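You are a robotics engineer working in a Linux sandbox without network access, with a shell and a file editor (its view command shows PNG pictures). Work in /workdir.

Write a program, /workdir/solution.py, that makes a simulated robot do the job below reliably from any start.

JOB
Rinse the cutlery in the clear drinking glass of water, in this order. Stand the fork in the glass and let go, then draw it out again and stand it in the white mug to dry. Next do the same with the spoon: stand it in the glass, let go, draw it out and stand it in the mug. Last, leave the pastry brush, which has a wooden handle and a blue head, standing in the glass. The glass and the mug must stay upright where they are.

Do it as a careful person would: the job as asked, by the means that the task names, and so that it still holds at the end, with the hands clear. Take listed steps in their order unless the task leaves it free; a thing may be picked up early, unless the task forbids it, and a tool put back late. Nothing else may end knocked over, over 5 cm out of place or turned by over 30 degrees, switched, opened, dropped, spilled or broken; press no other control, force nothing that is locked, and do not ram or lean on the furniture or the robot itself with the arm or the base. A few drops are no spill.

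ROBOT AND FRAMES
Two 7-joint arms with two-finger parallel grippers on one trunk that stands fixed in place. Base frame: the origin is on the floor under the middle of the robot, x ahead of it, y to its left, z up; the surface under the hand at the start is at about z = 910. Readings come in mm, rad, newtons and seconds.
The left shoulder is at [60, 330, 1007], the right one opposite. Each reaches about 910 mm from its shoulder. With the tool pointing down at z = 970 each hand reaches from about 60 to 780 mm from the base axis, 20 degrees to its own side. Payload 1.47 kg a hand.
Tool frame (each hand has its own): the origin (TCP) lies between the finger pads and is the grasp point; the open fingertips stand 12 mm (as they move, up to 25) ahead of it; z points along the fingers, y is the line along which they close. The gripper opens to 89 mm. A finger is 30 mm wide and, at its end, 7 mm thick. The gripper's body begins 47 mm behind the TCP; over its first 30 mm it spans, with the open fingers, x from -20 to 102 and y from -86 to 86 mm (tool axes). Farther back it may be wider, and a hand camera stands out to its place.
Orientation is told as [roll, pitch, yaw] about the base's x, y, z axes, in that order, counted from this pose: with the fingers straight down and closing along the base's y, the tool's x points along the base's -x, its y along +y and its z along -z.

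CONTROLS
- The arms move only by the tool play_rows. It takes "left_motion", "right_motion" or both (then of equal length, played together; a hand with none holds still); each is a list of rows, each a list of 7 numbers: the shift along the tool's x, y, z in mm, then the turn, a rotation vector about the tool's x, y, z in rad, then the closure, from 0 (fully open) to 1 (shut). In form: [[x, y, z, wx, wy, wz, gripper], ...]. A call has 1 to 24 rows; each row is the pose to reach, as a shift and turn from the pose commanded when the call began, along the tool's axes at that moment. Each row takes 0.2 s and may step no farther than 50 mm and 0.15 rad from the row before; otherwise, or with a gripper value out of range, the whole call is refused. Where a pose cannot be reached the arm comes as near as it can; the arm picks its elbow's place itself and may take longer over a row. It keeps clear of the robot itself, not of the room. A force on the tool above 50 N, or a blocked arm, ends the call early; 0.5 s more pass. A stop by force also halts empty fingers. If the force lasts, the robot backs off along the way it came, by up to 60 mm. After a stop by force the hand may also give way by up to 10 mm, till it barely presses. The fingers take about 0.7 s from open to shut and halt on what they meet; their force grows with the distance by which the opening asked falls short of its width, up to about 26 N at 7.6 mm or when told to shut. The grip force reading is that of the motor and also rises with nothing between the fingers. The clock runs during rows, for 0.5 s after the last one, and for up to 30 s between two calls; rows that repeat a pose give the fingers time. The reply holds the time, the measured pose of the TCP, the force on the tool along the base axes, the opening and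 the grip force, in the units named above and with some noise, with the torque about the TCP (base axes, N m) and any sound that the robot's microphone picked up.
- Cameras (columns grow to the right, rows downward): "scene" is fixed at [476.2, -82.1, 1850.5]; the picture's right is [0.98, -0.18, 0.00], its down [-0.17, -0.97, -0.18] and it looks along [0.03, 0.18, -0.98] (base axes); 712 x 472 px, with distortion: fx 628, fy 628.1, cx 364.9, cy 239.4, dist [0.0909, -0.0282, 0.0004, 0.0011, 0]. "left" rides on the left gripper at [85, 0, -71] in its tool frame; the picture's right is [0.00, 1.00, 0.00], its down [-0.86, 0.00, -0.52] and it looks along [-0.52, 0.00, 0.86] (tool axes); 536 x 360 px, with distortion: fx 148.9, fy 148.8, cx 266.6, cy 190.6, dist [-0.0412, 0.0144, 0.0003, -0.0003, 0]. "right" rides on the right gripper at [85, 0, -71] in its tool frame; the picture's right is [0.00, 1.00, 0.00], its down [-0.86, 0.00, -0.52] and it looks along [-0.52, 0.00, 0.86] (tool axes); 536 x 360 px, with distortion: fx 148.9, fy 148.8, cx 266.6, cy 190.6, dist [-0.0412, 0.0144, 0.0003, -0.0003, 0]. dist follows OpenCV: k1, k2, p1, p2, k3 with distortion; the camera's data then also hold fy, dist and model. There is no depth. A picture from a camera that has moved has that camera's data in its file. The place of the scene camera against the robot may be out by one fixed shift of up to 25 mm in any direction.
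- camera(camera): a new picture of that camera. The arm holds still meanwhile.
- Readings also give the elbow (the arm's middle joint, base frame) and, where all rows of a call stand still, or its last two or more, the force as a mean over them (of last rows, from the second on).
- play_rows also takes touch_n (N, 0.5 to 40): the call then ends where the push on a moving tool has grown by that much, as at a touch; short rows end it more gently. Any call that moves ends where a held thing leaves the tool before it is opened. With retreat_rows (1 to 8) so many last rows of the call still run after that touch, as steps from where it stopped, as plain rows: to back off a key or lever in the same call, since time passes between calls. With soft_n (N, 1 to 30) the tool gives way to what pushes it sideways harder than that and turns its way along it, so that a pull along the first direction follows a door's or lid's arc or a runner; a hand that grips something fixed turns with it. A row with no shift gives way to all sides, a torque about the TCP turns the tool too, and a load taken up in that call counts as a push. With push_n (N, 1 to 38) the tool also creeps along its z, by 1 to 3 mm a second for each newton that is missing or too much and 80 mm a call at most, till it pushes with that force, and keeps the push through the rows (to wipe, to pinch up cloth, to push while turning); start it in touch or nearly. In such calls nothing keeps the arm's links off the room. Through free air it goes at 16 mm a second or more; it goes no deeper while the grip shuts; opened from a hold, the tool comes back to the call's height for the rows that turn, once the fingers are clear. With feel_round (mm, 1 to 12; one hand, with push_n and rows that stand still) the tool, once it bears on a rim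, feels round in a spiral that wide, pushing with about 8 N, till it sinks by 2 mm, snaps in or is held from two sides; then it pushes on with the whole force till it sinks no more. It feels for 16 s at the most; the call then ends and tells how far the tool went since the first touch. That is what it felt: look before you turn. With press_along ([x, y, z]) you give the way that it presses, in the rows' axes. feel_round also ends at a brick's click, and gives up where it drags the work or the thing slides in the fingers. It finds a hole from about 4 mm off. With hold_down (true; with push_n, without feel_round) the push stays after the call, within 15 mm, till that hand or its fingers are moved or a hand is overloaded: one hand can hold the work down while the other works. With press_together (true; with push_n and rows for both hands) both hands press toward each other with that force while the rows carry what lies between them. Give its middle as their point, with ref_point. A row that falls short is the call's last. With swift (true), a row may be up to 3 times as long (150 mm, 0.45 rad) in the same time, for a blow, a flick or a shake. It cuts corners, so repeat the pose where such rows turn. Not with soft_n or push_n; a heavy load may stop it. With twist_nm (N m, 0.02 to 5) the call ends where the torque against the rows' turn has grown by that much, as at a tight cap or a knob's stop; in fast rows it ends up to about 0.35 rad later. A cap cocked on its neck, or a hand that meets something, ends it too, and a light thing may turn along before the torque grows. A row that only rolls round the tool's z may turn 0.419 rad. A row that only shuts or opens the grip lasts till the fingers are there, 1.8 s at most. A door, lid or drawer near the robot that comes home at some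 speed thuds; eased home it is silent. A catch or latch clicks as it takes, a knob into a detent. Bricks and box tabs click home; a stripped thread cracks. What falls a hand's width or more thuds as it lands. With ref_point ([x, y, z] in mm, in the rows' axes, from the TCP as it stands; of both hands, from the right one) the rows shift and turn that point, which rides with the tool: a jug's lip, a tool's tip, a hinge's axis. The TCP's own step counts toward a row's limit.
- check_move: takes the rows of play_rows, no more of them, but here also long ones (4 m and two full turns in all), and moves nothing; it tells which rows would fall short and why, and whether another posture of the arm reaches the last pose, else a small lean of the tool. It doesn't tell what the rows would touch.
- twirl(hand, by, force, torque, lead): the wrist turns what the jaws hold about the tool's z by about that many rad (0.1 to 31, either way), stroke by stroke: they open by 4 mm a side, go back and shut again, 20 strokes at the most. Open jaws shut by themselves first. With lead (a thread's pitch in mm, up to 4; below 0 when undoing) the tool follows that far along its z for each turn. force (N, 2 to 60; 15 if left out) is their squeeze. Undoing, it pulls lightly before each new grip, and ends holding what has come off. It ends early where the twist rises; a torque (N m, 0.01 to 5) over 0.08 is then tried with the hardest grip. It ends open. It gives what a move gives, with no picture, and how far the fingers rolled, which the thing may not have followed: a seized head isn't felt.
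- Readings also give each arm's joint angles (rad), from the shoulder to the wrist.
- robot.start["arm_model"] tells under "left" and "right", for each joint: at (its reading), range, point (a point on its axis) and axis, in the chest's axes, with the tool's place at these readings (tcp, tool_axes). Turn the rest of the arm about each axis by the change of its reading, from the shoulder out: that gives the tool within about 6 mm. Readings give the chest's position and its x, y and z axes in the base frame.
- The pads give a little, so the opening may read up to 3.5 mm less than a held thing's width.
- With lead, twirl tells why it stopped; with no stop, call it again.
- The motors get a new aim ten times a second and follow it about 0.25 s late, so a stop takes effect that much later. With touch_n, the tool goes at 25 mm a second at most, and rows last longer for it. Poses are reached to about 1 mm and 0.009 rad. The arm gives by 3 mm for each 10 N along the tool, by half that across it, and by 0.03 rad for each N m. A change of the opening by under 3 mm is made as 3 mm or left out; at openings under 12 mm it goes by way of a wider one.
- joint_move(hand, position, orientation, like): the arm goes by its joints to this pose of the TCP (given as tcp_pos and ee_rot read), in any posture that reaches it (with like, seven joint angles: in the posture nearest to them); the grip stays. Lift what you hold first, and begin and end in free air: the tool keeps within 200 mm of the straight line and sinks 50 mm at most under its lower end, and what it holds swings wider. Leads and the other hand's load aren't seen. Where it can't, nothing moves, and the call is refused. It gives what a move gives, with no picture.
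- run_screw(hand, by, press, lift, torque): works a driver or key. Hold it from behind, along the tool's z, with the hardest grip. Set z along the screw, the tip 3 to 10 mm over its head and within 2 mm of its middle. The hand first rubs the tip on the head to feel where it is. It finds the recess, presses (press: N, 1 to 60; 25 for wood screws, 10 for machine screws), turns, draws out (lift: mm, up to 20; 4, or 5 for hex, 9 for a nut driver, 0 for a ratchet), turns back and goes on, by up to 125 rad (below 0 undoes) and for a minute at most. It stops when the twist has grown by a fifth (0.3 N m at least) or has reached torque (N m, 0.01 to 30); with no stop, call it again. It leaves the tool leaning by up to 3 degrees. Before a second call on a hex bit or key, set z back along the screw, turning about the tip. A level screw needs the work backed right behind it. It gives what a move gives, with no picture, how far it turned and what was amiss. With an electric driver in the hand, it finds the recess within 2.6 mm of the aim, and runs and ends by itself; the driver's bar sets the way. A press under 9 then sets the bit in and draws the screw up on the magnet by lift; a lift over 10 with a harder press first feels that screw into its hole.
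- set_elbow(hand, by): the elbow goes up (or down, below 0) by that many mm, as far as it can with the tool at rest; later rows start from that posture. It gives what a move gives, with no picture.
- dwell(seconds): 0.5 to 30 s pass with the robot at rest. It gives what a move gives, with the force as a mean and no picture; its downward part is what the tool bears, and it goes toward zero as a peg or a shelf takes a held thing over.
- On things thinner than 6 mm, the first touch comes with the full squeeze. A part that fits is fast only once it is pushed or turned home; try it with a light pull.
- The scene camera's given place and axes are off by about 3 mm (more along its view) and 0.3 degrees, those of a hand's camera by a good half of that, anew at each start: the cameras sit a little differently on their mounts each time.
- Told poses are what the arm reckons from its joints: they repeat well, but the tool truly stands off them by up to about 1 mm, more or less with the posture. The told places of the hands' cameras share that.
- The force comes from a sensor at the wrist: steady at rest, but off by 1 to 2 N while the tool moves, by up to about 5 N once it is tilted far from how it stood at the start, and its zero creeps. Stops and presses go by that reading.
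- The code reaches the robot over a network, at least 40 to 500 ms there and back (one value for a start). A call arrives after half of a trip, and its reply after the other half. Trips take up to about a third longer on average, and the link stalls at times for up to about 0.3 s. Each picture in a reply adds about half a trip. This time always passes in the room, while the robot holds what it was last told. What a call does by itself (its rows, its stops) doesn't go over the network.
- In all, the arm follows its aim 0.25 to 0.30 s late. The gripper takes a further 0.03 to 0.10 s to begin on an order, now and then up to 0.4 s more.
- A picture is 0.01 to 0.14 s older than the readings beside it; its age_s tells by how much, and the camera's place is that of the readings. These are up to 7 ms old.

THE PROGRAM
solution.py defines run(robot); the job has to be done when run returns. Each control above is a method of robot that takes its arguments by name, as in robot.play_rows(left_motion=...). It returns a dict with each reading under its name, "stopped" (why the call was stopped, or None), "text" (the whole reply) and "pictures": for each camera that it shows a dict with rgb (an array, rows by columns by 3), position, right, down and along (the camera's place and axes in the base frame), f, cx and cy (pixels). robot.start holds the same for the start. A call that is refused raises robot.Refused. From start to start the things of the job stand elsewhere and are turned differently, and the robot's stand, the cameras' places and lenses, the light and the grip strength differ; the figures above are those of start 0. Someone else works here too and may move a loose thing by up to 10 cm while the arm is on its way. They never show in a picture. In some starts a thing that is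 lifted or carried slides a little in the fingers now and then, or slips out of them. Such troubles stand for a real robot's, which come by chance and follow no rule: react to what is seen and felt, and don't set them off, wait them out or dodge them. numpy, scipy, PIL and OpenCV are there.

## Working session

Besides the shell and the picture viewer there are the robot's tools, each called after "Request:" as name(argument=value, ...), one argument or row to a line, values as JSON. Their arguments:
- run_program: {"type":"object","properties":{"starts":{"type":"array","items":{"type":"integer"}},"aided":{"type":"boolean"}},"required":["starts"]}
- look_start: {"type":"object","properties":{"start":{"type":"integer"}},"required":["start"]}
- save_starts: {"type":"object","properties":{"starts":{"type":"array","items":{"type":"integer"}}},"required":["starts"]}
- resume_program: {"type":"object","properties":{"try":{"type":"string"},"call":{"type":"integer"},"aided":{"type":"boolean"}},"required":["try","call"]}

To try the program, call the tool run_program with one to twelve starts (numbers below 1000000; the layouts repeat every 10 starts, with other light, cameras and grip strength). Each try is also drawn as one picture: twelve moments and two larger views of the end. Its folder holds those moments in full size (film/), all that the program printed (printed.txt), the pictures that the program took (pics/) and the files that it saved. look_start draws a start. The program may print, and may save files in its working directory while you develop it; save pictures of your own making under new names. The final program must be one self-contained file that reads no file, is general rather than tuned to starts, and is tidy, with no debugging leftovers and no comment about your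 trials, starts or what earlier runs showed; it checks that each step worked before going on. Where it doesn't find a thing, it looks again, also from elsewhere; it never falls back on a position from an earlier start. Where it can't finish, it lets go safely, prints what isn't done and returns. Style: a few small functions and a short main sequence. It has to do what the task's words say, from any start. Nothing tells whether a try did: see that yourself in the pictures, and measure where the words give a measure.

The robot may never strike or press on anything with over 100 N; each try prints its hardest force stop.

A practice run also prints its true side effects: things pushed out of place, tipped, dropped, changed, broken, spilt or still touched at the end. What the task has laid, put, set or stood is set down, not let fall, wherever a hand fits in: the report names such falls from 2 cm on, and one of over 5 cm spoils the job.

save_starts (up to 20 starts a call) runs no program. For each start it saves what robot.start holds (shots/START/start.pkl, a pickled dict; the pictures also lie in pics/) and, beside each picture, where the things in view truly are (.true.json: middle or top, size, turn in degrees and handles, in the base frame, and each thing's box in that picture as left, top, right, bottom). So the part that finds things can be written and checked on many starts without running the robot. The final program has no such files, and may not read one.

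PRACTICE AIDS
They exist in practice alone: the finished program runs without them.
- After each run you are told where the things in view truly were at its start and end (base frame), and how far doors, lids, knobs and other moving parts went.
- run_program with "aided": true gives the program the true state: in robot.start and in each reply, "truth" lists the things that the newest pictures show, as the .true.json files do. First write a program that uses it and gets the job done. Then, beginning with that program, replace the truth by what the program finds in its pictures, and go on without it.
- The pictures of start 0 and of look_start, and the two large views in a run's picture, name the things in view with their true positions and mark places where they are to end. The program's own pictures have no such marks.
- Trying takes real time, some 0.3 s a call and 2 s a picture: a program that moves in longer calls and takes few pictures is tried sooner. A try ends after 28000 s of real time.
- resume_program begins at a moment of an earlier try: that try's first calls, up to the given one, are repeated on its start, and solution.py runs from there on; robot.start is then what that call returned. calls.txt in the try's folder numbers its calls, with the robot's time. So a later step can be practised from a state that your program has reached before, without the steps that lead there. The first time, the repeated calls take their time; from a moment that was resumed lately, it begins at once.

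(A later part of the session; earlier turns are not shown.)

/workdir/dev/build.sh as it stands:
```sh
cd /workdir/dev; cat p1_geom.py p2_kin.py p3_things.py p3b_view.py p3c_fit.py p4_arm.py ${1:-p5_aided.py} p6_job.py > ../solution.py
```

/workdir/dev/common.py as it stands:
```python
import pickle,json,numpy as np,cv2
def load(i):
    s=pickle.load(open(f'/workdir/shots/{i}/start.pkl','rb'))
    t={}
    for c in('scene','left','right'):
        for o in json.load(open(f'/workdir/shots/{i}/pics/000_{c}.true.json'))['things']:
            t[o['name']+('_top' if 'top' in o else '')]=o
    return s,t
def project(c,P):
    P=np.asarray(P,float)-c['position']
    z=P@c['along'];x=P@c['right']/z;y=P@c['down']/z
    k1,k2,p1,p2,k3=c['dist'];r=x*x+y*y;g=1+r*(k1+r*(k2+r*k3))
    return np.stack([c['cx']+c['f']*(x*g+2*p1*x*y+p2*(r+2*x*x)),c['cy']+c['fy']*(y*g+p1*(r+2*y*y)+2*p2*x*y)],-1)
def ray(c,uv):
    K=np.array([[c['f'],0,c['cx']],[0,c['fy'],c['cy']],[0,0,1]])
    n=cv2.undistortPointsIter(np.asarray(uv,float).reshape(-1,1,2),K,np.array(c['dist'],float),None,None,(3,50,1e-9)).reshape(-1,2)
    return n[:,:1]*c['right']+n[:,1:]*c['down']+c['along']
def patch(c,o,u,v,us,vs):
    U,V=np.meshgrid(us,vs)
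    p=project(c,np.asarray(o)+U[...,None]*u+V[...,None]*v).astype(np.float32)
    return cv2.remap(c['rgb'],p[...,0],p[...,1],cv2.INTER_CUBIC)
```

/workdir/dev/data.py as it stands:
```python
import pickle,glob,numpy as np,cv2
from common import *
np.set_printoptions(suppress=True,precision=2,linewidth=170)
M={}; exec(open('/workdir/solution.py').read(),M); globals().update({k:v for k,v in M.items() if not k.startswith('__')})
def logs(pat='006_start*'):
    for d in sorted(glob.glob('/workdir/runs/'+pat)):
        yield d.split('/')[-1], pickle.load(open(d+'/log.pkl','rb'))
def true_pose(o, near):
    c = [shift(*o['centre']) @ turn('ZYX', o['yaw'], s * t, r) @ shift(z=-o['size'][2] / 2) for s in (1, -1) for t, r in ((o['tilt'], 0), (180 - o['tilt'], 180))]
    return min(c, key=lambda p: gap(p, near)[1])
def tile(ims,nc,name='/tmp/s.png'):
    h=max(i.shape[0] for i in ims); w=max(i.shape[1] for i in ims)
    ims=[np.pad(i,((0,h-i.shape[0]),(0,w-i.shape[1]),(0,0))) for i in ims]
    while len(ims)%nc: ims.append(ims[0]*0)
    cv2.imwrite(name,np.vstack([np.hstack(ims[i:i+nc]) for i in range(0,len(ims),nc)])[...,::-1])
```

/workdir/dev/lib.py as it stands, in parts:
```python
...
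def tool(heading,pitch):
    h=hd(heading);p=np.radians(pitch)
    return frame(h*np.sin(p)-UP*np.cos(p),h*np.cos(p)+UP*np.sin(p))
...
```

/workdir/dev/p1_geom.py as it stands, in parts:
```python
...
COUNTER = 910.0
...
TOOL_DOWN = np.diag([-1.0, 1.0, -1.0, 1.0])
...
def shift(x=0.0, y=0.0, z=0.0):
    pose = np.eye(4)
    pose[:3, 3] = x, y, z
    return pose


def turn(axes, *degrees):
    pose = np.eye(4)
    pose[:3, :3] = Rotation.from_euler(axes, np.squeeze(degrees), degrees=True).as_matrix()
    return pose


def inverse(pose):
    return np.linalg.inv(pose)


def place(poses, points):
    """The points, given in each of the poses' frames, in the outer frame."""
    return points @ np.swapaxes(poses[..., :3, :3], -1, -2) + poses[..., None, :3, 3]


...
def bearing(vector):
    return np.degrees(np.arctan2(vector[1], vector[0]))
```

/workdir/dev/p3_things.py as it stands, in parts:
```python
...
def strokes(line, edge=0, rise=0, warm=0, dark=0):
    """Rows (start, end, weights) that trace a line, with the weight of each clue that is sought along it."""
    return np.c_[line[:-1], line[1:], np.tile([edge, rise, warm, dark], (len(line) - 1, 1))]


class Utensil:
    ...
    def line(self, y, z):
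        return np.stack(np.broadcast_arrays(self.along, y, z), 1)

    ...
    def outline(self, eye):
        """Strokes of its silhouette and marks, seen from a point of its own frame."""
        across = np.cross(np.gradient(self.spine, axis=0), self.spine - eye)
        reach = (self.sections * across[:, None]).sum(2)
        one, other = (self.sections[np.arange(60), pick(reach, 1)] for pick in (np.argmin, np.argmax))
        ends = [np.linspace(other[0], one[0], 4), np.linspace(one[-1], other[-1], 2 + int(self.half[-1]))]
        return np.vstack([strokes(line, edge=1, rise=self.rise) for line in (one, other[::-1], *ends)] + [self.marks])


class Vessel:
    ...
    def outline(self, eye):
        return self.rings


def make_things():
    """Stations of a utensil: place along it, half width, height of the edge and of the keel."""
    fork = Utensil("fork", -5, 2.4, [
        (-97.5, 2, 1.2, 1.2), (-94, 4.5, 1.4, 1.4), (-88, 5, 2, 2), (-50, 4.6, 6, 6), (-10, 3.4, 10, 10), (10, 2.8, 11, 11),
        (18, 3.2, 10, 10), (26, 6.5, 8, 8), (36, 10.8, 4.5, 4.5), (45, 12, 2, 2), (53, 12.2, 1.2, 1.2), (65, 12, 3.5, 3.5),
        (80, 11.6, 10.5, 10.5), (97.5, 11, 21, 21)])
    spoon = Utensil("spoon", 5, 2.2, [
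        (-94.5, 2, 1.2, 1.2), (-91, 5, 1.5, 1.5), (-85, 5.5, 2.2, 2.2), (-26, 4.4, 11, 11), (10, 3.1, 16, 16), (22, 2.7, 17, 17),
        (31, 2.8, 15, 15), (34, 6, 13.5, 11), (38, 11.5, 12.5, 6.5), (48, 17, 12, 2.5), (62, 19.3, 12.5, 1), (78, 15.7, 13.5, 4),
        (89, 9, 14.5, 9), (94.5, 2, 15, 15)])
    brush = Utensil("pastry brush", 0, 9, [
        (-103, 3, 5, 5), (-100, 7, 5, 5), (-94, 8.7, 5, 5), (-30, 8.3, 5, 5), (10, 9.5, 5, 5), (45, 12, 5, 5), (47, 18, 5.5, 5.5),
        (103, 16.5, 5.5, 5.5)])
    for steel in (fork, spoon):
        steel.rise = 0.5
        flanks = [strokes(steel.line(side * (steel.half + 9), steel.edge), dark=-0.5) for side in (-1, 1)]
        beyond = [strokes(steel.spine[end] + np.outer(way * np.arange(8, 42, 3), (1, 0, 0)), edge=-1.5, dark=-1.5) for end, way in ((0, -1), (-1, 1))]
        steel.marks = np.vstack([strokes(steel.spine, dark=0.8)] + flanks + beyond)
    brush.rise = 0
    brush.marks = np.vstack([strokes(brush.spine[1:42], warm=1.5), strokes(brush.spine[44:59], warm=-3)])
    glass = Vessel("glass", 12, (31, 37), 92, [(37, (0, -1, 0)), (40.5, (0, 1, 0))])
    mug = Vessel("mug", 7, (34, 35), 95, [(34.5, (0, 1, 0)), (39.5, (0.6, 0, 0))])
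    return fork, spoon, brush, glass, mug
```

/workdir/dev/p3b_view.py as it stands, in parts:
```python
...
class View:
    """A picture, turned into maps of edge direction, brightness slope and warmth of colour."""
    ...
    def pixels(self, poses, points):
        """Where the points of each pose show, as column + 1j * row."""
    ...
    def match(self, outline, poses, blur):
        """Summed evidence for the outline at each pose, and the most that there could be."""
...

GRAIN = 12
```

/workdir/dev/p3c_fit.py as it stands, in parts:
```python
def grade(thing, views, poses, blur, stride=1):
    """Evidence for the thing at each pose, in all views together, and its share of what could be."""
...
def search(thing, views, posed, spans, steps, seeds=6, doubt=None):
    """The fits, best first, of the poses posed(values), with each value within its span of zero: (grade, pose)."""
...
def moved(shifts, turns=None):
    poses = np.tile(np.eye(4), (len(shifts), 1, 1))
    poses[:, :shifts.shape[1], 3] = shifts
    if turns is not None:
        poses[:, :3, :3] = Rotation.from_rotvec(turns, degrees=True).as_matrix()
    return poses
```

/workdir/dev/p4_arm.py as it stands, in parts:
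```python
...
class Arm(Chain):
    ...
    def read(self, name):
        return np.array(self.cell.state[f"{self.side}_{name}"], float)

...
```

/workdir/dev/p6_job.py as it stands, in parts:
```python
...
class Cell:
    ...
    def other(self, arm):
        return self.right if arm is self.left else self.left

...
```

View /tmp/s.png

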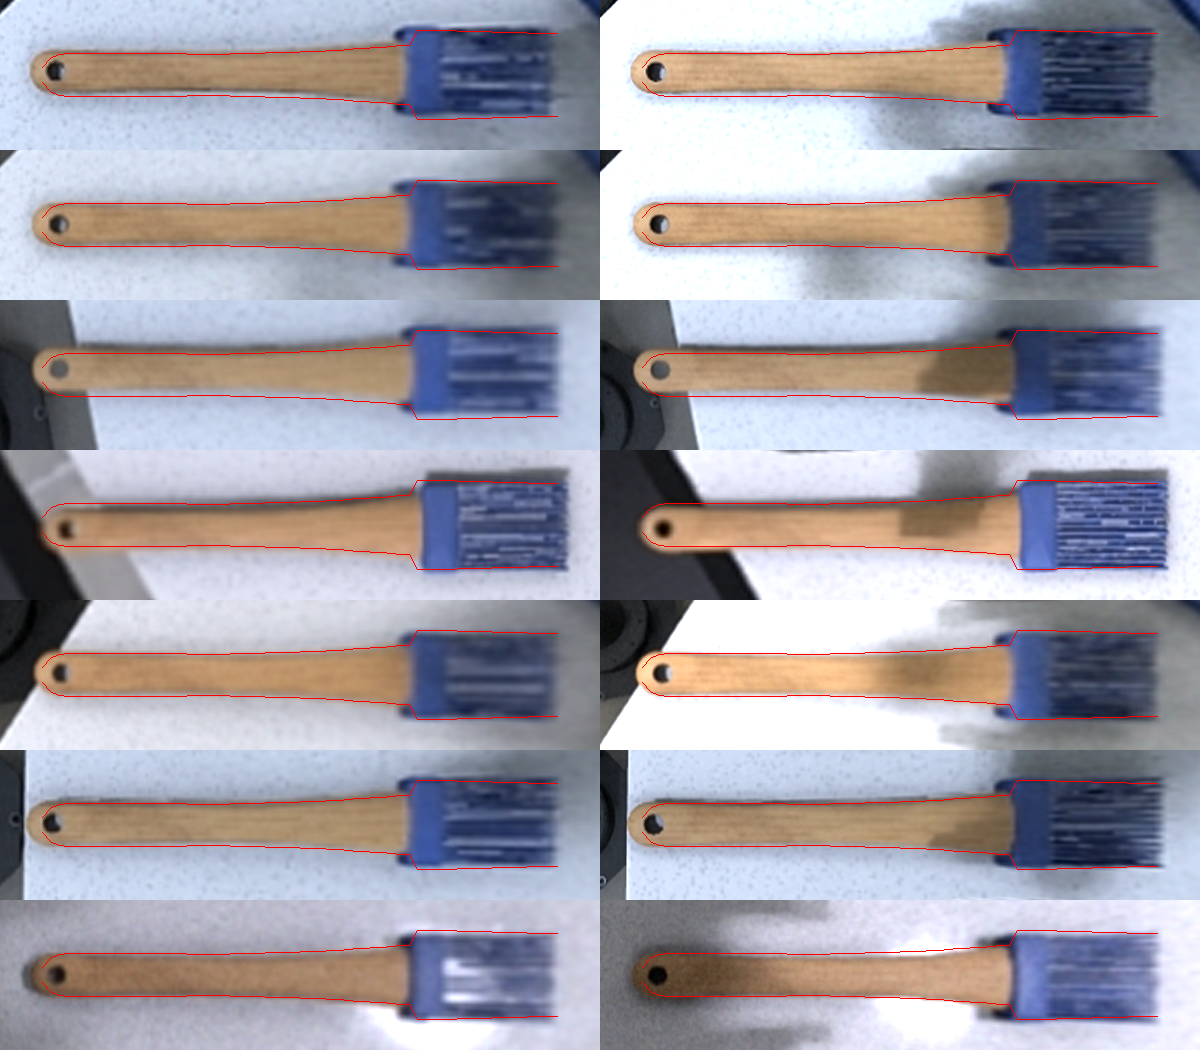

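```bash
cd /workdir/dev; python - <<'E'
s=open('p3_things.py').read()
s=s.replace('''(-103, 3, 5, 5), (-100, 7, 5, 5), (-94, 8.7, 5, 5), (-30, 8.3, 5, 5), (10, 9.5, 5, 5), (45, 12, 5, 5), (47, 18, 5.5, 5.5),
        (103, 16.5, 5.5, 5.5)])''','''(-103.5, 3, 5, 5), (-100, 7.5, 5, 5), (-94, 9.2, 5, 5), (-30, 8.6, 5, 5), (5, 10.5, 5, 5), (39, 14, 5, 5), (41, 17.5, 5.5, 5.5),
        (103, 17, 5.5, 5.5)])''').replace("brush.spine[1:42]","brush.spine[:42]").replace("brush.spine[44:59]","brush.spine[43:]")
open('p3_things.py','w').write(s)
E
sh build.sh
cat > t6.py <<'E'
from data import *
fork,spoon,brush,glass,mug=make_things(); U={u.name:u for u in (fork,spoon)}
def lie(c): return lambda p: moved(p[:,:2]+c,np.c_[0*p[:,:2],p[:,2]])+shift(z=COUNTER)-np.eye(4)
D=[]
def cases():
    for name,L in logs():
        for i,(tag,cam,pic,info) in enumerate(L):
            if i==1 or (tag=='lying' and info['name'] in U): yield name,i,cam,pic,info['truth'],info['name']
    for k in range(20):
        s,t=load(k); yield 'shot%d'%k,0,'scene',s['pictures']['scene'],{o['name']:o for o in json.load(open(f'/workdir/shots/{k}/pics/000_scene.true.json'))['things']},None
for name,i,cam,pic,truth,only in cases():
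    v=View(pic)
    for u in U.values():
        if u.name not in truth or (only and only!=u.name): continue
        o=truth[u.name]; c=np.array(o['centre'][:2]); sc=cam=='scene'
        F=search(u,[v],lie((500,50)),(260,300,180),(8,8,6),12) if sc else search(u,[v],lie(c+(31,-22)),(130,130,180),(7,7,5),12)
        for ob in ('fork','spoon'):
            if ob in truth:
                for fl in(0,180): F+=search(u,[v],lambda p: lie(np.array(truth[ob]['centre'][:2]))(p+(0,0,truth[ob]['yaw']+fl)),(20,20,6),(4,4,3),2)
        d=[(np.linalg.norm(f[1][:2,3]-c),abs((bearing(f[1][:3,0])-o['yaw']+180)%360-180)) for f in F]
        good=sorted([f for f,e in zip(F,d) if e[0]<(28 if sc else 10) and e[1]<8],key=lambda f:-f[0])[:2]; bad=[f for f,e in zip(F,d) if e[0]>50 or e[1]>20]
        if good: D.append((name,i,u.name,pic,np.array([g[1] for g in good]),np.array([f[1] for f in bad])))
        else: print('no good',name,i,u.name)
pickle.dump(D,open('/tmp/D.pkl','wb'))
E
time python t6.py
cat > t7.py <<'E'
from data import *
from scipy.optimize import minimize
import sys
fork,spoon,brush,glass,mug=make_things(); U={u.name:u for u in (fork,spoon)}
D=pickle.load(open('/tmp/D.pkl','rb'))
def groups(u):
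    o=u.outline(np.array([0,0,600.]))[:-len(u.marks),:6]; hd=o[:,0]>20; S=lambda l: strokes(l)[:,:6]
    ends=[S(u.spine[e]+np.outer(w*np.arange(8,42,3),(1,0,0))) for e,w in((0,-1),(-1,1))]
    G=dict(h_out=o[~hd],head_out=o[hd],spine=S(u.spine[:38]),head_in=np.vstack([S(u.line(k*u.half,u.edge)[39:]) for k in(-.7,0,.7)]),beyond=np.vstack(ends),
      flank_h=np.vstack([S(u.line(k*(u.half+8),u.edge)[:34]) for k in(-1,1)]),flank_head=np.vstack([S(u.line(k*(u.half+7),u.edge)[36:]) for k in(-1,1)]))
    return G
keys=[('h_out',0),('h_out',1),('head_out',0),('head_out',1),('spine',3),('head_in',0),('head_in',3),('beyond',0),('beyond',3),('flank_h',0),('flank_h',3),('flank_head',0),('flank_head',3)]
for grain in (12,40,120):
    M['GRAIN']=grain; X=[]
    for name,i,un,pic,good,bad in D:
        v=View(pic); G=groups(U[un]); P=np.concatenate([good,bad]); f=[]
        for g,k in keys:
            a,b=v.match(np.c_[G[g],np.tile(np.eye(4)[k],(len(G[g]),1))],P,0); f.append(a/b)
        f=np.array(f).T; X.append((un,f[0],f[len(good):],name,i))
    for nm in('fork','spoon'):
        x=[e for e in X if e[0]==nm]
        def loss(w): return np.mean([np.logaddexp.reduce(np.r_[0,(e[2]-e[1])@w]) for e in x])+0.002*(w**2).sum()
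        r=minimize(loss,np.zeros(len(keys))); w=r.x/np.abs(r.x).sum()
        m=np.array([e[1]@w-(e[2]@w).max() for e in x])
        print(grain,nm,len(x),'loss %.3f'%r.fun,'margins',np.sort(m)[:6],np.median(m).round(2),[x[k][3:] for k in np.argsort(m)[:3]]); print('    ',{f'{g}:{"erwd"[k]}':round(float(v),2) for (g,k),v in zip(keys,w)})
E
python t7.py
```

```text
12 fork 52 loss 0.848 margins [-0.17 -0.16 -0.09 -0.02  0.01  0.01] 0.12 [('shot0', 0), ('shot14', 0), ('shot10', 0)]
     {'h_out:e': 0.13, 'h_out:r': 0.05, 'head_out:e': 0.19, 'head_out:r': 0.16, 'spine:d': -0.0, 'head_in:e': -0.16, 'head_in:d': -0.06, 'beyond:e': -0.07, 'beyond:d': -0.02, 'flank_h:e': 0.01, 'flank_h:d': -0.03, 'flank_head:e': 0.03, 'flank_head:d': -0.08}
12 spoon 48 loss 0.537 margins [-0.16 -0.04  0.03  0.08  0.08  0.08] 0.16 [('shot16', 0), ('006_start29', 31), ('shot13', 0)]
     {'h_out:e': 0.02, 'h_out:r': 0.07, 'head_out:e': 0.26, 'head_out:r': -0.04, 'spine:d': 0.0, 'head_in:e': -0.03, 'head_in:d': -0.0, 'beyond:e': 0.04, 'beyond:d': -0.03, 'flank_h:e': -0.02, 'flank_h:d': -0.18, 'flank_head:e': 0.25, 'flank_head:d': 0.06}
40 fork 52 loss 0.898 margins [-0.16 -0.11 -0.09 -0.03 -0.02 -0.01] 0.12 [('shot0', 0), ('shot10', 0), ('shot14', 0)]
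     {'h_out:e': 0.12, 'h_out:r': 0.04, 'head_out:e': 0.19, 'head_out:r': 0.16, 'spine:d': 0.01, 'head_in:e': -0.17, 'head_in:d': -0.06, 'beyond:e': -0.06, 'beyond:d': -0.01, 'flank_h:e': -0.03, 'flank_h:d': -0.04, 'flank_head:e': -0.03, 'flank_head:d': -0.08}
40 spoon 48 loss 0.543 margins [-0.15 -0.04  0.03  0.07  0.07  0.07] 0.16 [('shot16', 0), ('006_start29', 31), ('shot13', 0)]
     {'h_out:e': 0.04, 'h_out:r': 0.06, 'head_out:e': 0.28, 'head_out:r': 0.01, 'spine:d': 0.0, 'head_in:e': -0.04, 'head_in:d': -0.01, 'beyond:e': 0.05, 'beyond:d': -0.01, 'flank_h:e': -0.03, 'flank_h:d': -0.16, 'flank_head:e': 0.24, 'flank_head:d': 0.07}
120 fork 52 loss 0.959 margins [-0.13 -0.11 -0.05 -0.04 -0.04 -0.02] 0.11 [('shot0', 0), ('shot10', 0), ('shot14', 0)]
     {'h_out:e': 0.1, 'h_out:r': 0.04, 'head_out:e': 0.17, 'head_out:r': 0.16, 'spine:d': 0.02, 'head_in:e': -0.16, 'head_in:d': -0.05, 'beyond:e': -0.04, 'beyond:d': -0.01, 'flank_h:e': -0.07, 'flank_h:d': -0.05, 'flank_head:e': -0.07, 'flank_head:d': -0.08}
120 spoon 48 loss 0.590 margins [-0.14 -0.02  0.01  0.05  0.06  0.06] 0.13 [('shot16', 0), ('006_start29', 31), ('shot13', 0)]
     {'h_out:e': 0.05, 'h_out:r': 0.05, 'head_out:e': 0.28, 'head_out:r': 0.06, 'spine:d': 0.0, 'head_in:e': -0.03, 'head_in:d': -0.01, 'beyond:e': 0.05, 'beyond:d': -0.0, 'flank_h:e': -0.02, 'flank_h:d': -0.15, 'flank_head:e': 0.22, 'flank_head:d': 0.07}
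real	3m34.485s
user	3m36.038s
sys	0m5.150s
```

```bash
cd /workdir/dev; cat >> data.py <<'E'
def draw(pic,items,scale=2,box=None):
    v=View(pic); im=cv2.resize(pic['rgb'],None,fx=scale,fy=scale,interpolation=cv2.INTER_CUBIC)
    for th,pose,col in items:
        o=th.outline(place(inverse(pose),v.eye[None])[0]); o=o[o[:,6]>0] if hasattr(th,'spine') else o[:60]
        for p in v.pixels(pose[None],o[:,:3])[0]: cv2.circle(im,(int((p.real+.5)*scale),int((p.imag+.5)*scale)),0 if scale<3 else 1,col,-1)
    return im if box is None else im[box[1]*scale:box[3]*scale,box[0]*scale:box[2]*scale]
E
cat > t8.py <<'E'
from data import *
fork,spoon,brush,glass,mug=make_things(); U={u.name:u for u in (fork,spoon)}
D=pickle.load(open('/tmp/D.pkl','rb')); ims=[]
for name,i,un,pic,good,bad in D:
    if (name,i,un) in (('shot0',0,'fork'),('shot14',0,'fork'),('shot16',0,'spoon'),('006_start29',31,'spoon')):
        u=U[un]; v=View(pic); g=grade(u,[v],bad,0); print(name,grade(u,[v],good,0),np.sort(g)[-3:])
        ims.append(draw(pic,[(u,good[0],(0,255,0))]+[(u,bad[k],(255,0,0)) for k in np.argsort(-g)[:2]],1))
tile(ims,2)
E
python t8.py
```

```text
006_start29 [0.38 0.38] [0.36 0.37 0.38]
shot0 [0.27 0.27] [0.46 0.46 0.46]
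shot14 [0.23] [0.49 0.49 0.49]
shot16 [0.08] [0.41 0.41 0.41]
```

View /tmp/s.png

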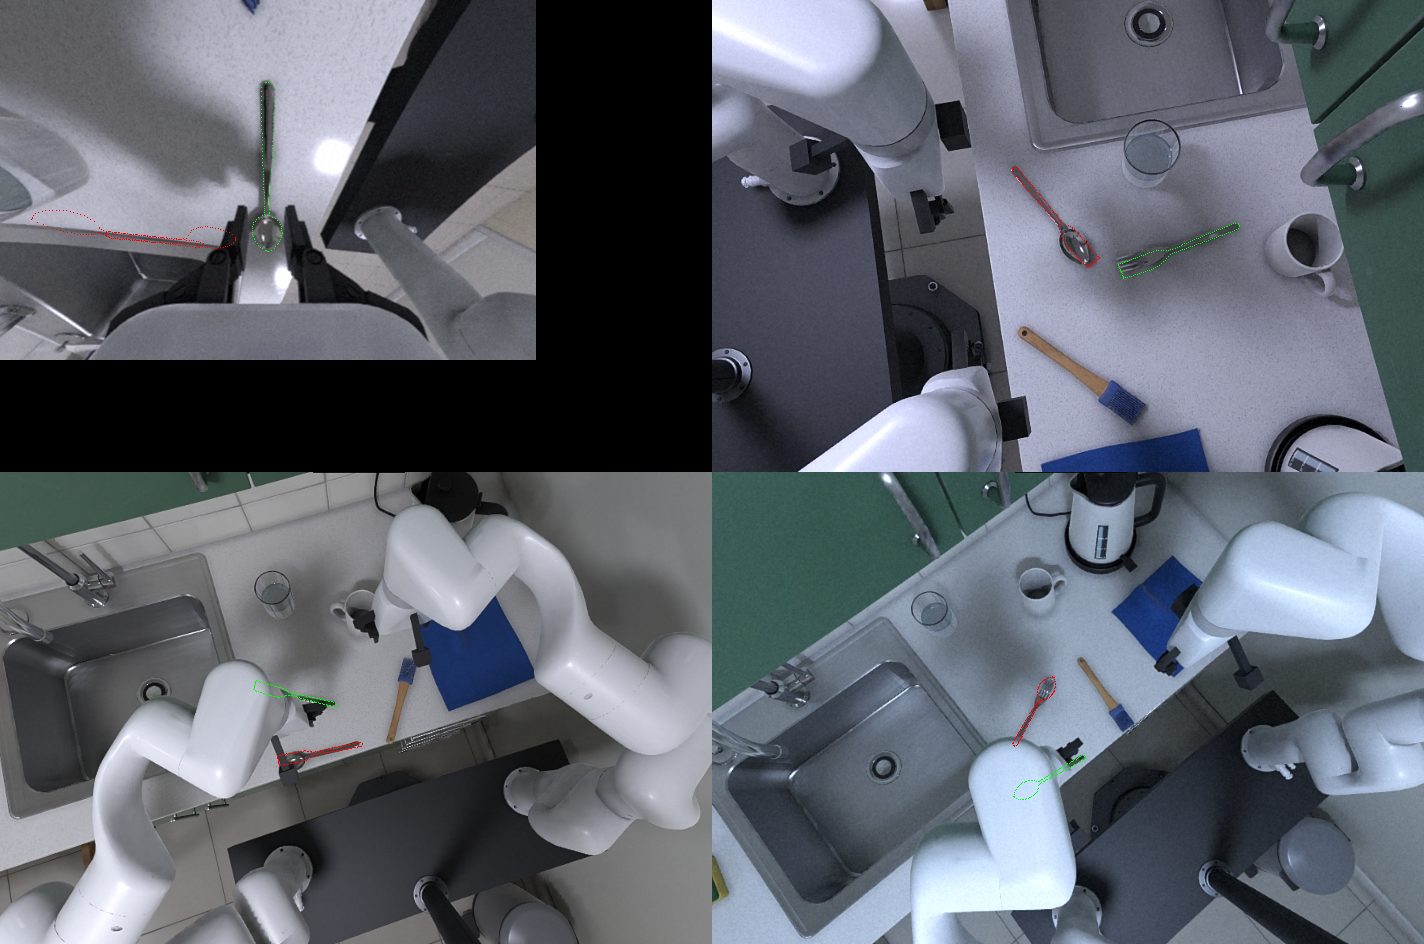

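```bash
cd /workdir/dev; cat > t7.py <<'E'
from data import *
import itertools
fork,spoon,brush,glass,mug=make_things(); U={u.name:u for u in (fork,spoon)}
D=[d for d in pickle.load(open('/tmp/D.pkl','rb')) if d[0].startswith('006') or d[0] in('shot0','shot10','shot1','shot3','shot6x')]
def groups(u):
    o=u.outline(np.array([0,0,600.]))[:-len(u.marks),:6]; hd=o[:,0]>20; S=lambda l: strokes(l)[:,:6]
    ends=[S(u.spine[e]+np.outer(w*np.arange(8,42,3),(1,0,0))) for e,w in((0,-1),(-1,1))]
    return dict(h_out=o[~hd],head_out=o[hd],spine=S(u.spine[:38]),head_sp=S(u.spine[38:]),beyond=np.vstack(ends),
      flank_h=np.vstack([S(u.line(k*(u.half+8),u.edge)[:34]) for k in(-1,1)]),flank_head=np.vstack([S(u.line(k*(u.half+7),u.edge)[36:]) for k in(-1,1)]))
keys=[('h_out',0),('h_out',1),('head_out',0),('head_out',1),('spine',3),('head_sp',3),('beyond',0),('beyond',3),('flank_h',3),('flank_head',3)]
W={'now':(1,.5,1,.5,.8,.8,-1.5,-1.5,-.5,-.5),'head2':(1,.5,2.5,1.2,.5,.5,-1.5,-1.5,-.5,-.5),'head3':(1,.5,3,1.5,.5,0,-2,-1.5,-.7,0),'nodark':(1,.7,3,1.5,0,0,-2.5,0,0,0),'nodark2':(1,1,2,2,0,0,-3,0,0,0),'head3r':(1,.5,3,.5,.5,0,-2,-1.5,-.7,0)}
for mode in ('lin','sqrt'):
  for grain in (12,30):
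    M['GRAIN']=grain; X=[]
    for name,i,un,pic,good,bad in D:
        if mode=='sqrt':
            v=View(dict(pic,rgb=np.sqrt(pic['rgb']*255.))); v.maps[0][...,4:]=View(pic).maps[0][...,4:]
        else: v=View(pic)
        G=groups(U[un]); P=np.concatenate([good,bad])
        f=np.array([v.match(np.c_[G[g],np.tile(np.eye(4)[k],(len(G[g]),1))],P,0) for g,k in keys])
        X.append((un,f,len(good),name,i))
    for wn,w in W.items():
        out=f'{mode} {grain} {wn:8}'; w=np.array(w)
        for nm in('fork','spoon'):
            x=[e for e in X if e[0]==nm]; g=[w@e[1][:,0]/(np.abs(w)@e[1][:,1]) for e in x]
            m=np.array([a[:e[2]].max()-a[e[2]:].max() for a,e in zip(g,x)]); out+=f' | {nm} good {np.quantile([a[0] for a in g],[0,.1,.5])} margin {np.sort(m)[[0,2,5]]} {np.median(m):.2f}'
        print(out)
E
python t7.py
```

```text
lin 12 now      | fork good [0.26 0.47 0.54] margin [-0.18  0.    0.06] 0.12 | spoon good [0.38 0.43 0.5 ] margin [-0.09 -0.04 -0.02] 0.09
lin 12 head2    | fork good [0.25 0.51 0.56] margin [-0.17  0.04  0.09] 0.14 | spoon good [0.32 0.45 0.52] margin [-0.08 -0.02  0.02] 0.11
lin 12 head3    | fork good [0.26 0.52 0.57] margin [-0.17  0.05  0.08] 0.13 | spoon good [0.34 0.47 0.54] margin [-0.08 -0.    0.03] 0.13
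lin 12 nodark   | fork good [0.33 0.58 0.65] margin [-0.2   0.02  0.09] 0.14 | spoon good [0.38 0.54 0.62] margin [-0.14 -0.02  0.03] 0.10
lin 12 nodark2  | fork good [0.35 0.56 0.65] margin [-0.18  0.04  0.08] 0.13 | spoon good [0.38 0.52 0.61] margin [-0.2  -0.03 -0.01] 0.09
lin 12 head3r   | fork good [0.24 0.52 0.56] margin [-0.18  0.05  0.1 ] 0.15 | spoon good [0.37 0.47 0.53] margin [-0.05  0.01  0.05] 0.14
lin 30 now      | fork good [0.21 0.44 0.51] margin [-0.2   0.    0.06] 0.11 | spoon good [0.35 0.4  0.48] margin [-0.08 -0.05 -0.02] 0.10
lin 30 head2    | fork good [0.2  0.48 0.53] margin [-0.19  0.05  0.09] 0.14 | spoon good [0.29 0.43 0.48] margin [-0.06 -0.01  0.01] 0.14
lin 30 head3    | fork good [0.2  0.5  0.54] margin [-0.19  0.05  0.08] 0.15 | spoon good [0.3  0.45 0.5 ] margin [-0.06  0.02  0.03] 0.15
lin 30 nodark   | fork good [0.26 0.54 0.61] margin [-0.2   0.03  0.08] 0.16 | spoon good [0.34 0.5  0.57] margin [-0.11  0.01  0.03] 0.13
lin 30 nodark2  | fork good [0.28 0.53 0.61] margin [-0.2   0.04  0.07] 0.14 | spoon good [0.35 0.5  0.57] margin [-0.17 -0.02 -0.01] 0.13
lin 30 head3r   | fork good [0.19 0.47 0.53] margin [-0.2   0.04  0.09] 0.15 | spoon good [0.34 0.44 0.49] margin [-0.04  0.03  0.04] 0.16
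sqrt 12 now      | fork good [0.28 0.47 0.54] margin [-0.17 -0.01  0.06] 0.12 | spoon good [0.38 0.43 0.5 ] margin [-0.08 -0.05 -0.02] 0.09
sqrt 12 head2    | fork good [0.27 0.51 0.56] margin [-0.16  0.04  0.1 ] 0.13 | spoon good [0.33 0.44 0.51] margin [-0.06 -0.01  0.02] 0.12
sqrt 12 head3    | fork good [0.28 0.52 0.57] margin [-0.16  0.05  0.1 ] 0.14 | spoon good [0.34 0.47 0.53] margin [-0.07 -0.01  0.04] 0.13
sqrt 12 nodark   | fork good [0.34 0.59 0.65] margin [-0.15  0.03  0.09] 0.15 | spoon good [0.38 0.54 0.61] margin [-0.12 -0.02  0.03] 0.11
sqrt 12 nodark2  | fork good [0.37 0.57 0.65] margin [-0.16  0.01  0.08] 0.14 | spoon good [0.39 0.52 0.6 ] margin [-0.18 -0.03  0.  ] 0.09
sqrt 12 head3r   | fork good [0.26 0.52 0.55] margin [-0.16  0.04  0.09] 0.15 | spoon good [0.38 0.47 0.52] margin [-0.04  0.01  0.05] 0.14
sqrt 30 now      | fork good [0.23 0.44 0.52] margin [-0.19 -0.02  0.06] 0.11 | spoon good [0.35 0.4  0.48] margin [-0.07 -0.05 -0.02] 0.08
sqrt 30 head2    | fork good [0.22 0.48 0.53] margin [-0.18  0.04  0.09] 0.15 | spoon good [0.3  0.42 0.48] margin [-0.05 -0.    0.02] 0.13
sqrt 30 head3    | fork good [0.22 0.49 0.53] margin [-0.18  0.04  0.08] 0.15 | spoon good [0.31 0.44 0.5 ] margin [-0.05  0.    0.04] 0.15
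sqrt 30 nodark   | fork good [0.28 0.55 0.61] margin [-0.18  0.02  0.09] 0.16 | spoon good [0.34 0.5  0.57] margin [-0.09 -0.02  0.04] 0.12
sqrt 30 nodark2  | fork good [0.3  0.53 0.61] margin [-0.19 -0.    0.07] 0.15 | spoon good [0.35 0.49 0.56] margin [-0.15 -0.03  0.  ] 0.10
sqrt 30 head3r   | fork good [0.2  0.48 0.52] margin [-0.18  0.03  0.09] 0.16 | spoon good [0.34 0.43 0.49] margin [-0.02  0.02  0.05] 0.16
```

```bash
cd /workdir/dev; python - <<'E'
s=open('p3_things.py').read()
a=s.index("    for steel in (fork, spoon):"); b=s.index("    brush.marks")
s=s[:a]+'''    for steel in (fork, spoon):
        flanks = [strokes(steel.line(side * (steel.half + 8), steel.edge)[:34], dark=-0.7) for side in (-1, 1)]
        beyond = [strokes(steel.spine[end] + np.outer(way * np.arange(8, 42, 3), (1, 0, 0)), edge=-2, dark=-1.5)
                  for end, way in ((0, -1), (-1, 1))]
        steel.marks = np.vstack([strokes(steel.spine[:38], dark=0.5)] + flanks + beyond)
'''+s[b:]
s=s.replace('''        return np.vstack([strokes(line, edge=1, rise=self.rise) for line in (one, other[::-1], *ends)] + [self.marks])''','''        edges = np.vstack([strokes(line, edge=1, rise=0.5) for line in (one, other[::-1], *ends)])
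        edges[edges[:, 0] > 20, 6] = 3
        return np.vstack([edges, self.marks])''')
s=s.replace("warm=1.5","warm=2.5").replace("warm=-3","warm=-5")
open('p3_things.py','w').write(s)
s=open('p3b_view.py').read().replace("GRAIN = 12","GRAIN = 20"); open('p3b_view.py','w').write(s)
E
sh build.sh
cat > t9.py <<'E'
from data import *
import sys
fork,spoon,brush,glass,mug=make_things(); U={u.name:u for u in (fork,spoon,brush)}
def tcp(st,side): return shift(*st[side+'_tcp_pos'])@turn('xyz',*np.degrees(st[side+'_ee_rot']))@TOOL_DOWN
def groups(pat='006_start*',tag='held'):
    for name,L in logs(pat):
        i=0
        while i<len(L):
            j=i+1
            while j<len(L) and L[j][3]['state'].get('clock')==L[i][3]['state'].get('clock') and L[j][0]==L[i][0]: j+=1
            if L[i][0]==tag and L[i][3]['name'] in L[j-1][3]['truth']: yield name,i,L[i:j]
            i=j
def slid(tool,hold):
    slope=np.degrees(np.arctan2(-hold[2,0],hold[0,0]))
    frame=tool@turn('Y',slope)
    return lambda p: frame@moved(np.c_[p[:,0],0*p[:,0],p[:,1]],np.outer(p[:,2],(0,1,0)))@inverse(frame)@tool@hold
if __name__=='__main__':
    rng=np.random.default_rng(0); R=[]
    for name,i,G in groups():
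        info=G[-1][3]; u=U[info['name']]; side=info['holder'][0]; T=tcp(info['state'],side); true=true_pose(info['truth'][u.name],info['pose'])
        prior=slid(T,inverse(T)@true)(rng.normal(size=(1,3))*(5,3,7))[0]
        kind=side[0]+':'+''.join(g[1][0] for g in G)
        F=search(u,[View(g[2]) for g in G],slid(T,inverse(T)@prior),(20,12,30),(4,4,2.5),4)
        ends=u.spine[[0,-1]]; e=(place(F[0][1],ends)-place(true,ends))@true[:3,:3]
        R.append((name,i,kind,u.name,F[0][0],e[0,0],e[0,2],e[1,2]))
    pickle.dump(R,open('/tmp/R.pkl','wb'))
    for kind in sorted({r[2] for r in R}):
        for n in U:
            r=[x for x in R if x[2]==kind and x[3]==n]; a=np.array([x[4:] for x in r])
            if len(r): print(kind,n[:5],len(r),'grade',np.quantile(a[:,0],[0,.1,.5]),'along',np.quantile(np.abs(a[:,1]),[.5,.9,1]).round(0),'butt',np.quantile(np.abs(a[:,2]),[.5,.9,1]).round(0),'tip',np.quantile(np.abs(a[:,3]),[.5,.9,1]).round(0),'bias',np.median(a[:,1:],0).round(1))
E
time python t9.py
```

```text
l:lr fork 67 grade [0.05 0.09 0.17] along [ 5. 28. 36.] butt [ 7. 21. 30.] tip [  4.  80. 129.] bias [ 3.2  5.2 -1.1]
l:lr spoon 60 grade [0.06 0.11 0.16] along [ 9. 34. 49.] butt [ 9. 22. 40.] tip [ 15.  58. 116.] bias [-1.3  8.4 12. ]
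l:lr pastr 15 grade [0.37 0.39 0.43] along [ 9. 19. 25.] butt [2. 5. 7.] tip [1. 3. 6.] bias [ 9.4 -0.6  0.9]
l:rl fork 10 grade [0.24 0.26 0.35] along [ 1. 13. 31.] butt [11. 21. 21.] tip [10. 25. 77.] bias [ 1.1 11.3 -9.6]
l:rl spoon 9 grade [0.2  0.3  0.38] along [ 5. 11. 14.] butt [13. 28. 29.] tip [ 5. 11. 21.] bias [ 0.  12.7  2.7]
l:rl pastr 6 grade [0.53 0.53 0.61] along [ 4. 17. 22.] butt [ 9. 19. 26.] tip [ 2. 22. 31.] bias [ 3.9  4.2 -0.8]
r:r fork 20 grade [0.13 0.21 0.3 ] along [ 5. 16. 40.] butt [30. 53. 60.] tip [14. 31. 41.] bias [  2.3 -21.    2.6]
r:r spoon 18 grade [0.21 0.25 0.31] along [ 6. 20. 42.] butt [26. 50. 62.] tip [ 7. 34. 46.] bias [  1.3 -22.2   5.8]
r:r pastr 12 grade [0.48 0.51 0.58] along [11. 20. 24.] butt [ 9. 22. 63.] tip [ 5. 12. 40.] bias [11.1 -7.3 -2.1]
r:rl fork 10 grade [0.16 0.2  0.25] along [ 8. 10. 17.] butt [10. 41. 42.] tip [ 5. 24. 38.] bias [ 1.1 -8.9 -1. ]
r:rl spoon 9 grade [0.24 0.25 0.25] along [ 7. 15. 18.] butt [ 9. 38. 48.] tip [11. 17. 28.] bias [ 7.3 -8.9  1.3]
r:rl pastr 6 grade [0.5  0.51 0.53] along [13. 16. 17.] butt [10. 16. 16.] tip [3. 5. 6.] bias [ 12.7 -10.1  -2.1]
real	0m48.884s
user	0m48.533s
sys	0m0.921s
```

```bash
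cd /workdir/dev; cat > t10.py <<'E'
from t9 import *
kind_w,un,n0,n=sys.argv[1],sys.argv[2],int(sys.argv[3]),int(sys.argv[4]); st=int(sys.argv[5]) if len(sys.argv)>5 else 1
ims=[]; k=-1
for name,i,G in groups(sys.argv[6] if len(sys.argv)>6 else '006_start*'):
    info=G[-1][3]; u=U[info['name']]; side=info['holder'][0]; kind=side[0]+':'+''.join(g[1][0] for g in G)
    if kind!=kind_w or un not in u.name: continue
    k+=1
    if k<n0 or (k-n0)%st or len(ims)>=n: continue
    T=tcp(info['state'],side); true=true_pose(info['truth'][u.name],info['pose'])
    V=[View(g[2]) for g in G]; F=search(u,V,slid(T,inverse(T)@true),(20,12,30),(4,4,2.5),4)
    for g,v in zip(G,V):
        p=v.pixels(true[None],u.spine[[0,30,-1]])[0]; c=(p[0]+p[2])/2; x0=int(np.clip(c.real-85,0,536-170)); y0=int(np.clip(c.imag-85,0,360-170))
        im=draw(g[2],[(u,true,(0,255,0)),(u,F[0][1],(255,0,0))],2,(x0,y0,x0+170,y0+170)).copy()
        cv2.putText(im,f'{name[-2:]} {i} {g[1]} t{grade(u,[v],true[None],0)[0]:.2f} f{grade(u,[v],F[0][1][None],0)[0]:.2f}',(3,14),0,.5,(255,255,0)); ims.append(im)
tile(ims,4)
E
python t10.py l:lr fork 0 16 5
```

```text
(no output)
```

View /tmp/s.png

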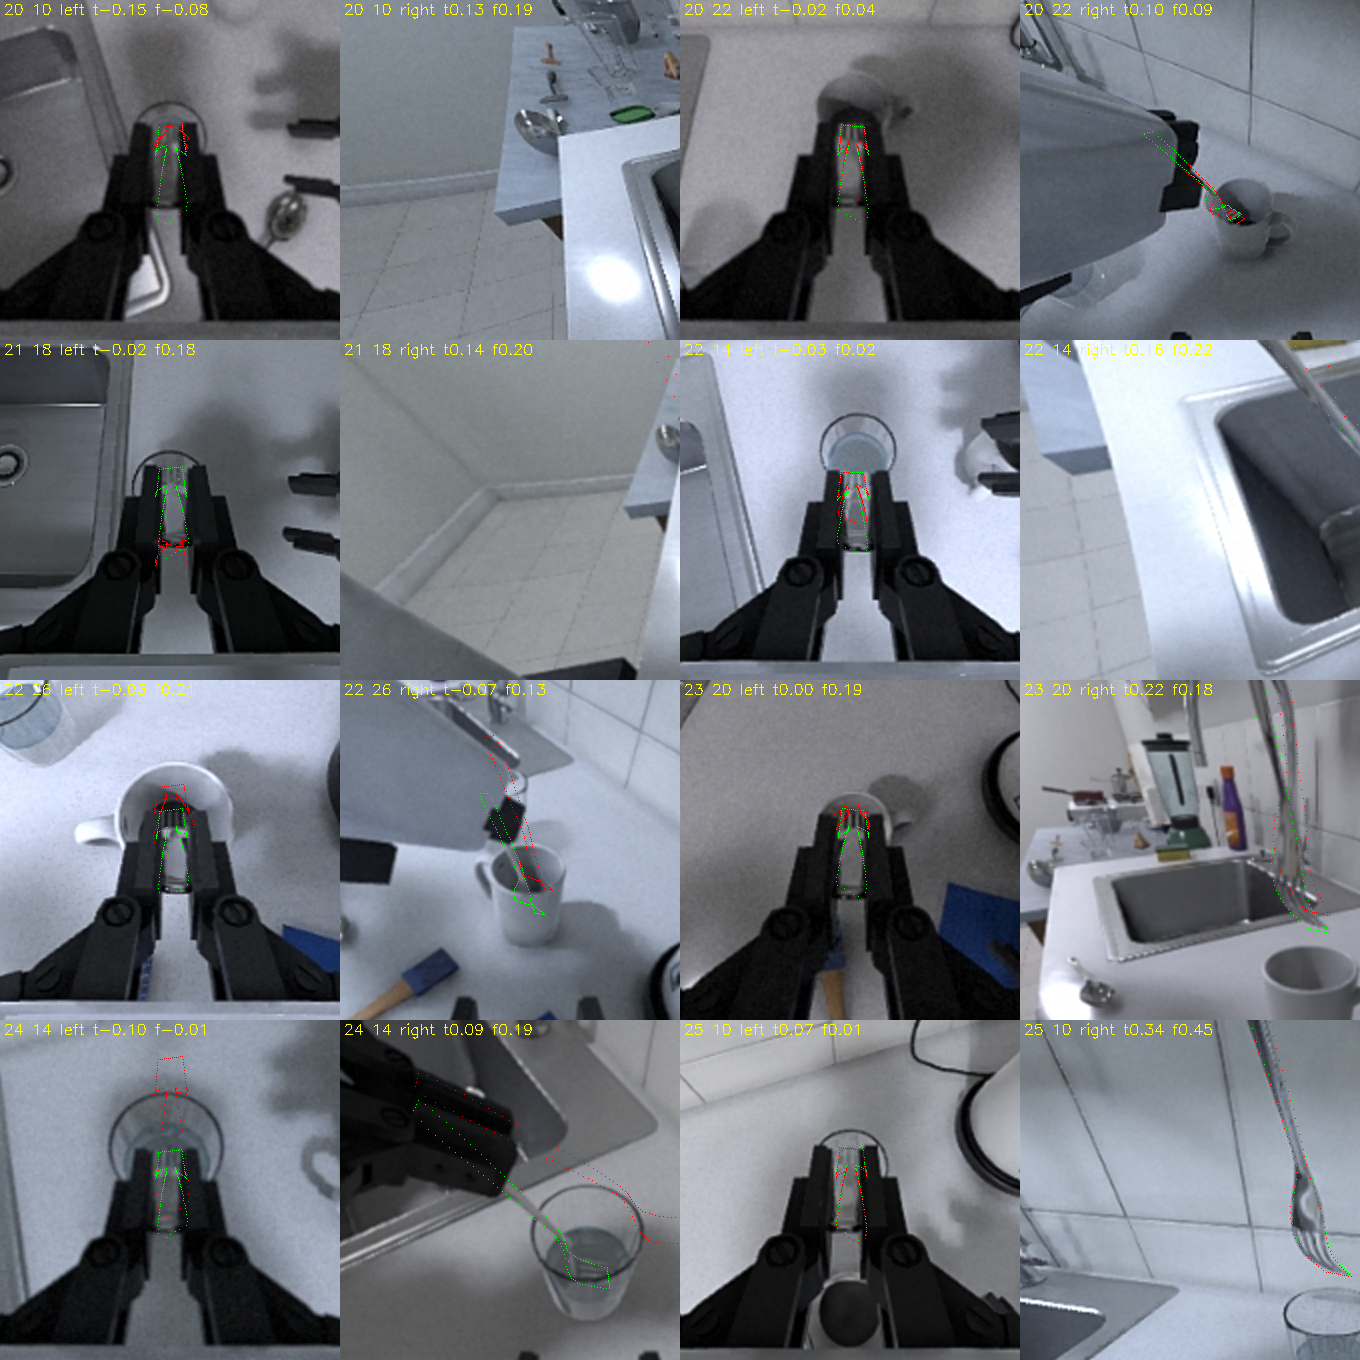

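```bash
cd /workdir/dev; cat > t11.py <<'E'
from t9 import *
ims=[]
for name,i,G in groups(tag='standing'):
    if len(G)<2: continue
    info=G[-1][3]; u=U[info['name']]; true=true_pose(info['truth'][u.name],info['pose']); P=info['pose']
    e=(place(true,u.spine[[5,-1]])-place(P,u.spine[[5,-1]]))@P[:3,:3]
    ves=min(info['vessels'],key=lambda k:np.linalg.norm(info['vessels'][k]-true[:2,3]))
    print(name[-2:],i,u.name[:5],ves,'butt',e[0].round(0),'tip',e[1].round(0),'tilt',info['truth'][u.name]['tilt'],round(np.degrees(np.arcsin(-P[2,0]))))
    if name[-2:] in('21','24'):
      for g in G:
        v=View(g[2]); c=v.pixels(true[None],u.spine[[22]])[0,0]; x0=int(np.clip(c.real-85,0,536-170)); y0=int(np.clip(c.imag-85,0,360-170))
        ims.append(draw(g[2],[(u,true,(0,255,0))],2,(x0,y0,x0+170,y0+170)))
tile(ims[:16],4)
E
python t11.py
```

```text
20 16 fork glass butt [ 3.  1. -5.] tip [2. 0. 3.] tilt 58 61
20 26 fork mug butt [ 2. -1. -4.] tip [1. 0. 3.] tilt 60 62
20 44 spoon glass butt [  6.   0. -12.] tip [4. 0. 6.] tilt 51 57
20 54 spoon mug butt [ -0.   5. -10.] tip [-1. -1. -2.] tilt 53 56
21 16 fork glass butt [ 3. -1. -5.] tip [ 2. -2.  3.] tilt 58 61
21 26 fork mug butt [ 2. -1. -5.] tip [1. 1. 2.] tilt 60 62
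21 44 spoon glass butt [  5.  -0. -14.] tip [3. 1. 5.] tilt 51 57
21 54 spoon mug butt [ 4.  2. -9.] tip [ 3. -1.  2.] tilt 55 59
21 72 pastr glass butt [0. 1. 3.] tip [ 0. -0. -1.] tilt 56 55
22 18 fork glass butt [ 3. -1. -4.] tip [ 3. -1.  2.] tilt 58 60
22 28 fork mug butt [ 1.  2. -4.] tip [0. 1. 2.] tilt 60 62
22 46 spoon glass butt [  5.   0. -12.] tip [3. 1. 3.] tilt 52 57
22 56 spoon mug butt [ 1.  1. -8.] tip [-1. -0.  5.] tilt 55 59
22 74 pastr glass butt [ 1.  0. -0.] tip [ 1.  0. -0.] tilt 55 55
23 16 fork glass butt [ 4.  0. -4.] tip [3. 0. 3.] tilt 58 60
23 26 fork mug butt [ 1.  1. -5.] tip [ 0. -0.  2.] tilt 60 62
23 44 spoon glass butt [  6.  -0. -13.] tip [4. 0. 3.] tilt 52 57
23 54 spoon mug butt [ 3.  1. -9.] tip [ 1. -0.  4.] tilt 55 59
23 72 pastr glass butt [ 5.  5. -0.] tip [5. 2. 5.] tilt 54 56
24 16 fork glass butt [ 3. -1. -5.] tip [ 2. -1.  3.] tilt 58 60
24 26 fork mug butt [ 1. -0. -5.] tip [-0. -1.  2.] tilt 60 62
24 44 spoon glass butt [  5.  -0. -12.] tip [ 4. -1.  4.] tilt 52 57
24 54 spoon mug butt [ 2. -0. -8.] tip [ 0. -1.  5.] tilt 55 59
24 72 pastr glass butt [ 0. -1. -0.] tip [ 0. -0.  1.] tilt 55 55
25 16 fork glass butt [ 4. -1. -4.] tip [ 3. -2.  3.] tilt 58 60
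25 26 fork mug butt [ 1.  1. -4.] tip [0. 1. 1.] tilt 61 62
25 44 spoon glass butt [  5.   1. -10.] tip [3. 1. 5.] tilt 52 57
25 54 spoon mug butt [ 2.  1. -8.] tip [0. 2. 3.] tilt 55 59
26 16 fork glass butt [ 3. -1. -4.] tip [ 2. -0.  3.] tilt 58 60
26 26 fork mug butt [ 1. -1. -4.] tip [-0.  0.  4.] tilt 60 62
26 44 spoon glass butt [  5.  -1. -12.] tip [3. 1. 3.] tilt 52 57
27 16 fork glass butt [ 5.  1. -4.] tip [ 4. -1.  4.] tilt 58 60
27 26 fork mug butt [ 1. -0. -3.] tip [ 0. -0.  1.] tilt 61 62
27 44 spoon glass butt [  6.   0. -11.] tip [4. 0. 5.] tilt 52 57
27 54 spoon mug butt [-0.  0. -1.] tip [-1. -0.  5.] tilt 57 59
28 16 fork glass butt [ 2.  0. -4.] tip [ 1. -0.  2.] tilt 58 60
29 16 fork glass butt [ 2.  1. -5.] tip [ 1. -1.  2.] tilt 58 60
29 26 fork mug butt [ 0. -1. -2.] tip [-0. -0.  2.] tilt 61 62
29 44 spoon glass butt [  8.  -1. -10.] tip [ 4. -0. 14.] tilt 52 60
29 54 spoon mug butt [ 0.  3. -5.] tip [-1. -1.  5.] tilt 56 59
29 72 pastr glass butt [3. 0. 2.] tip [ 3. -0. -1.] tilt 56 55
```

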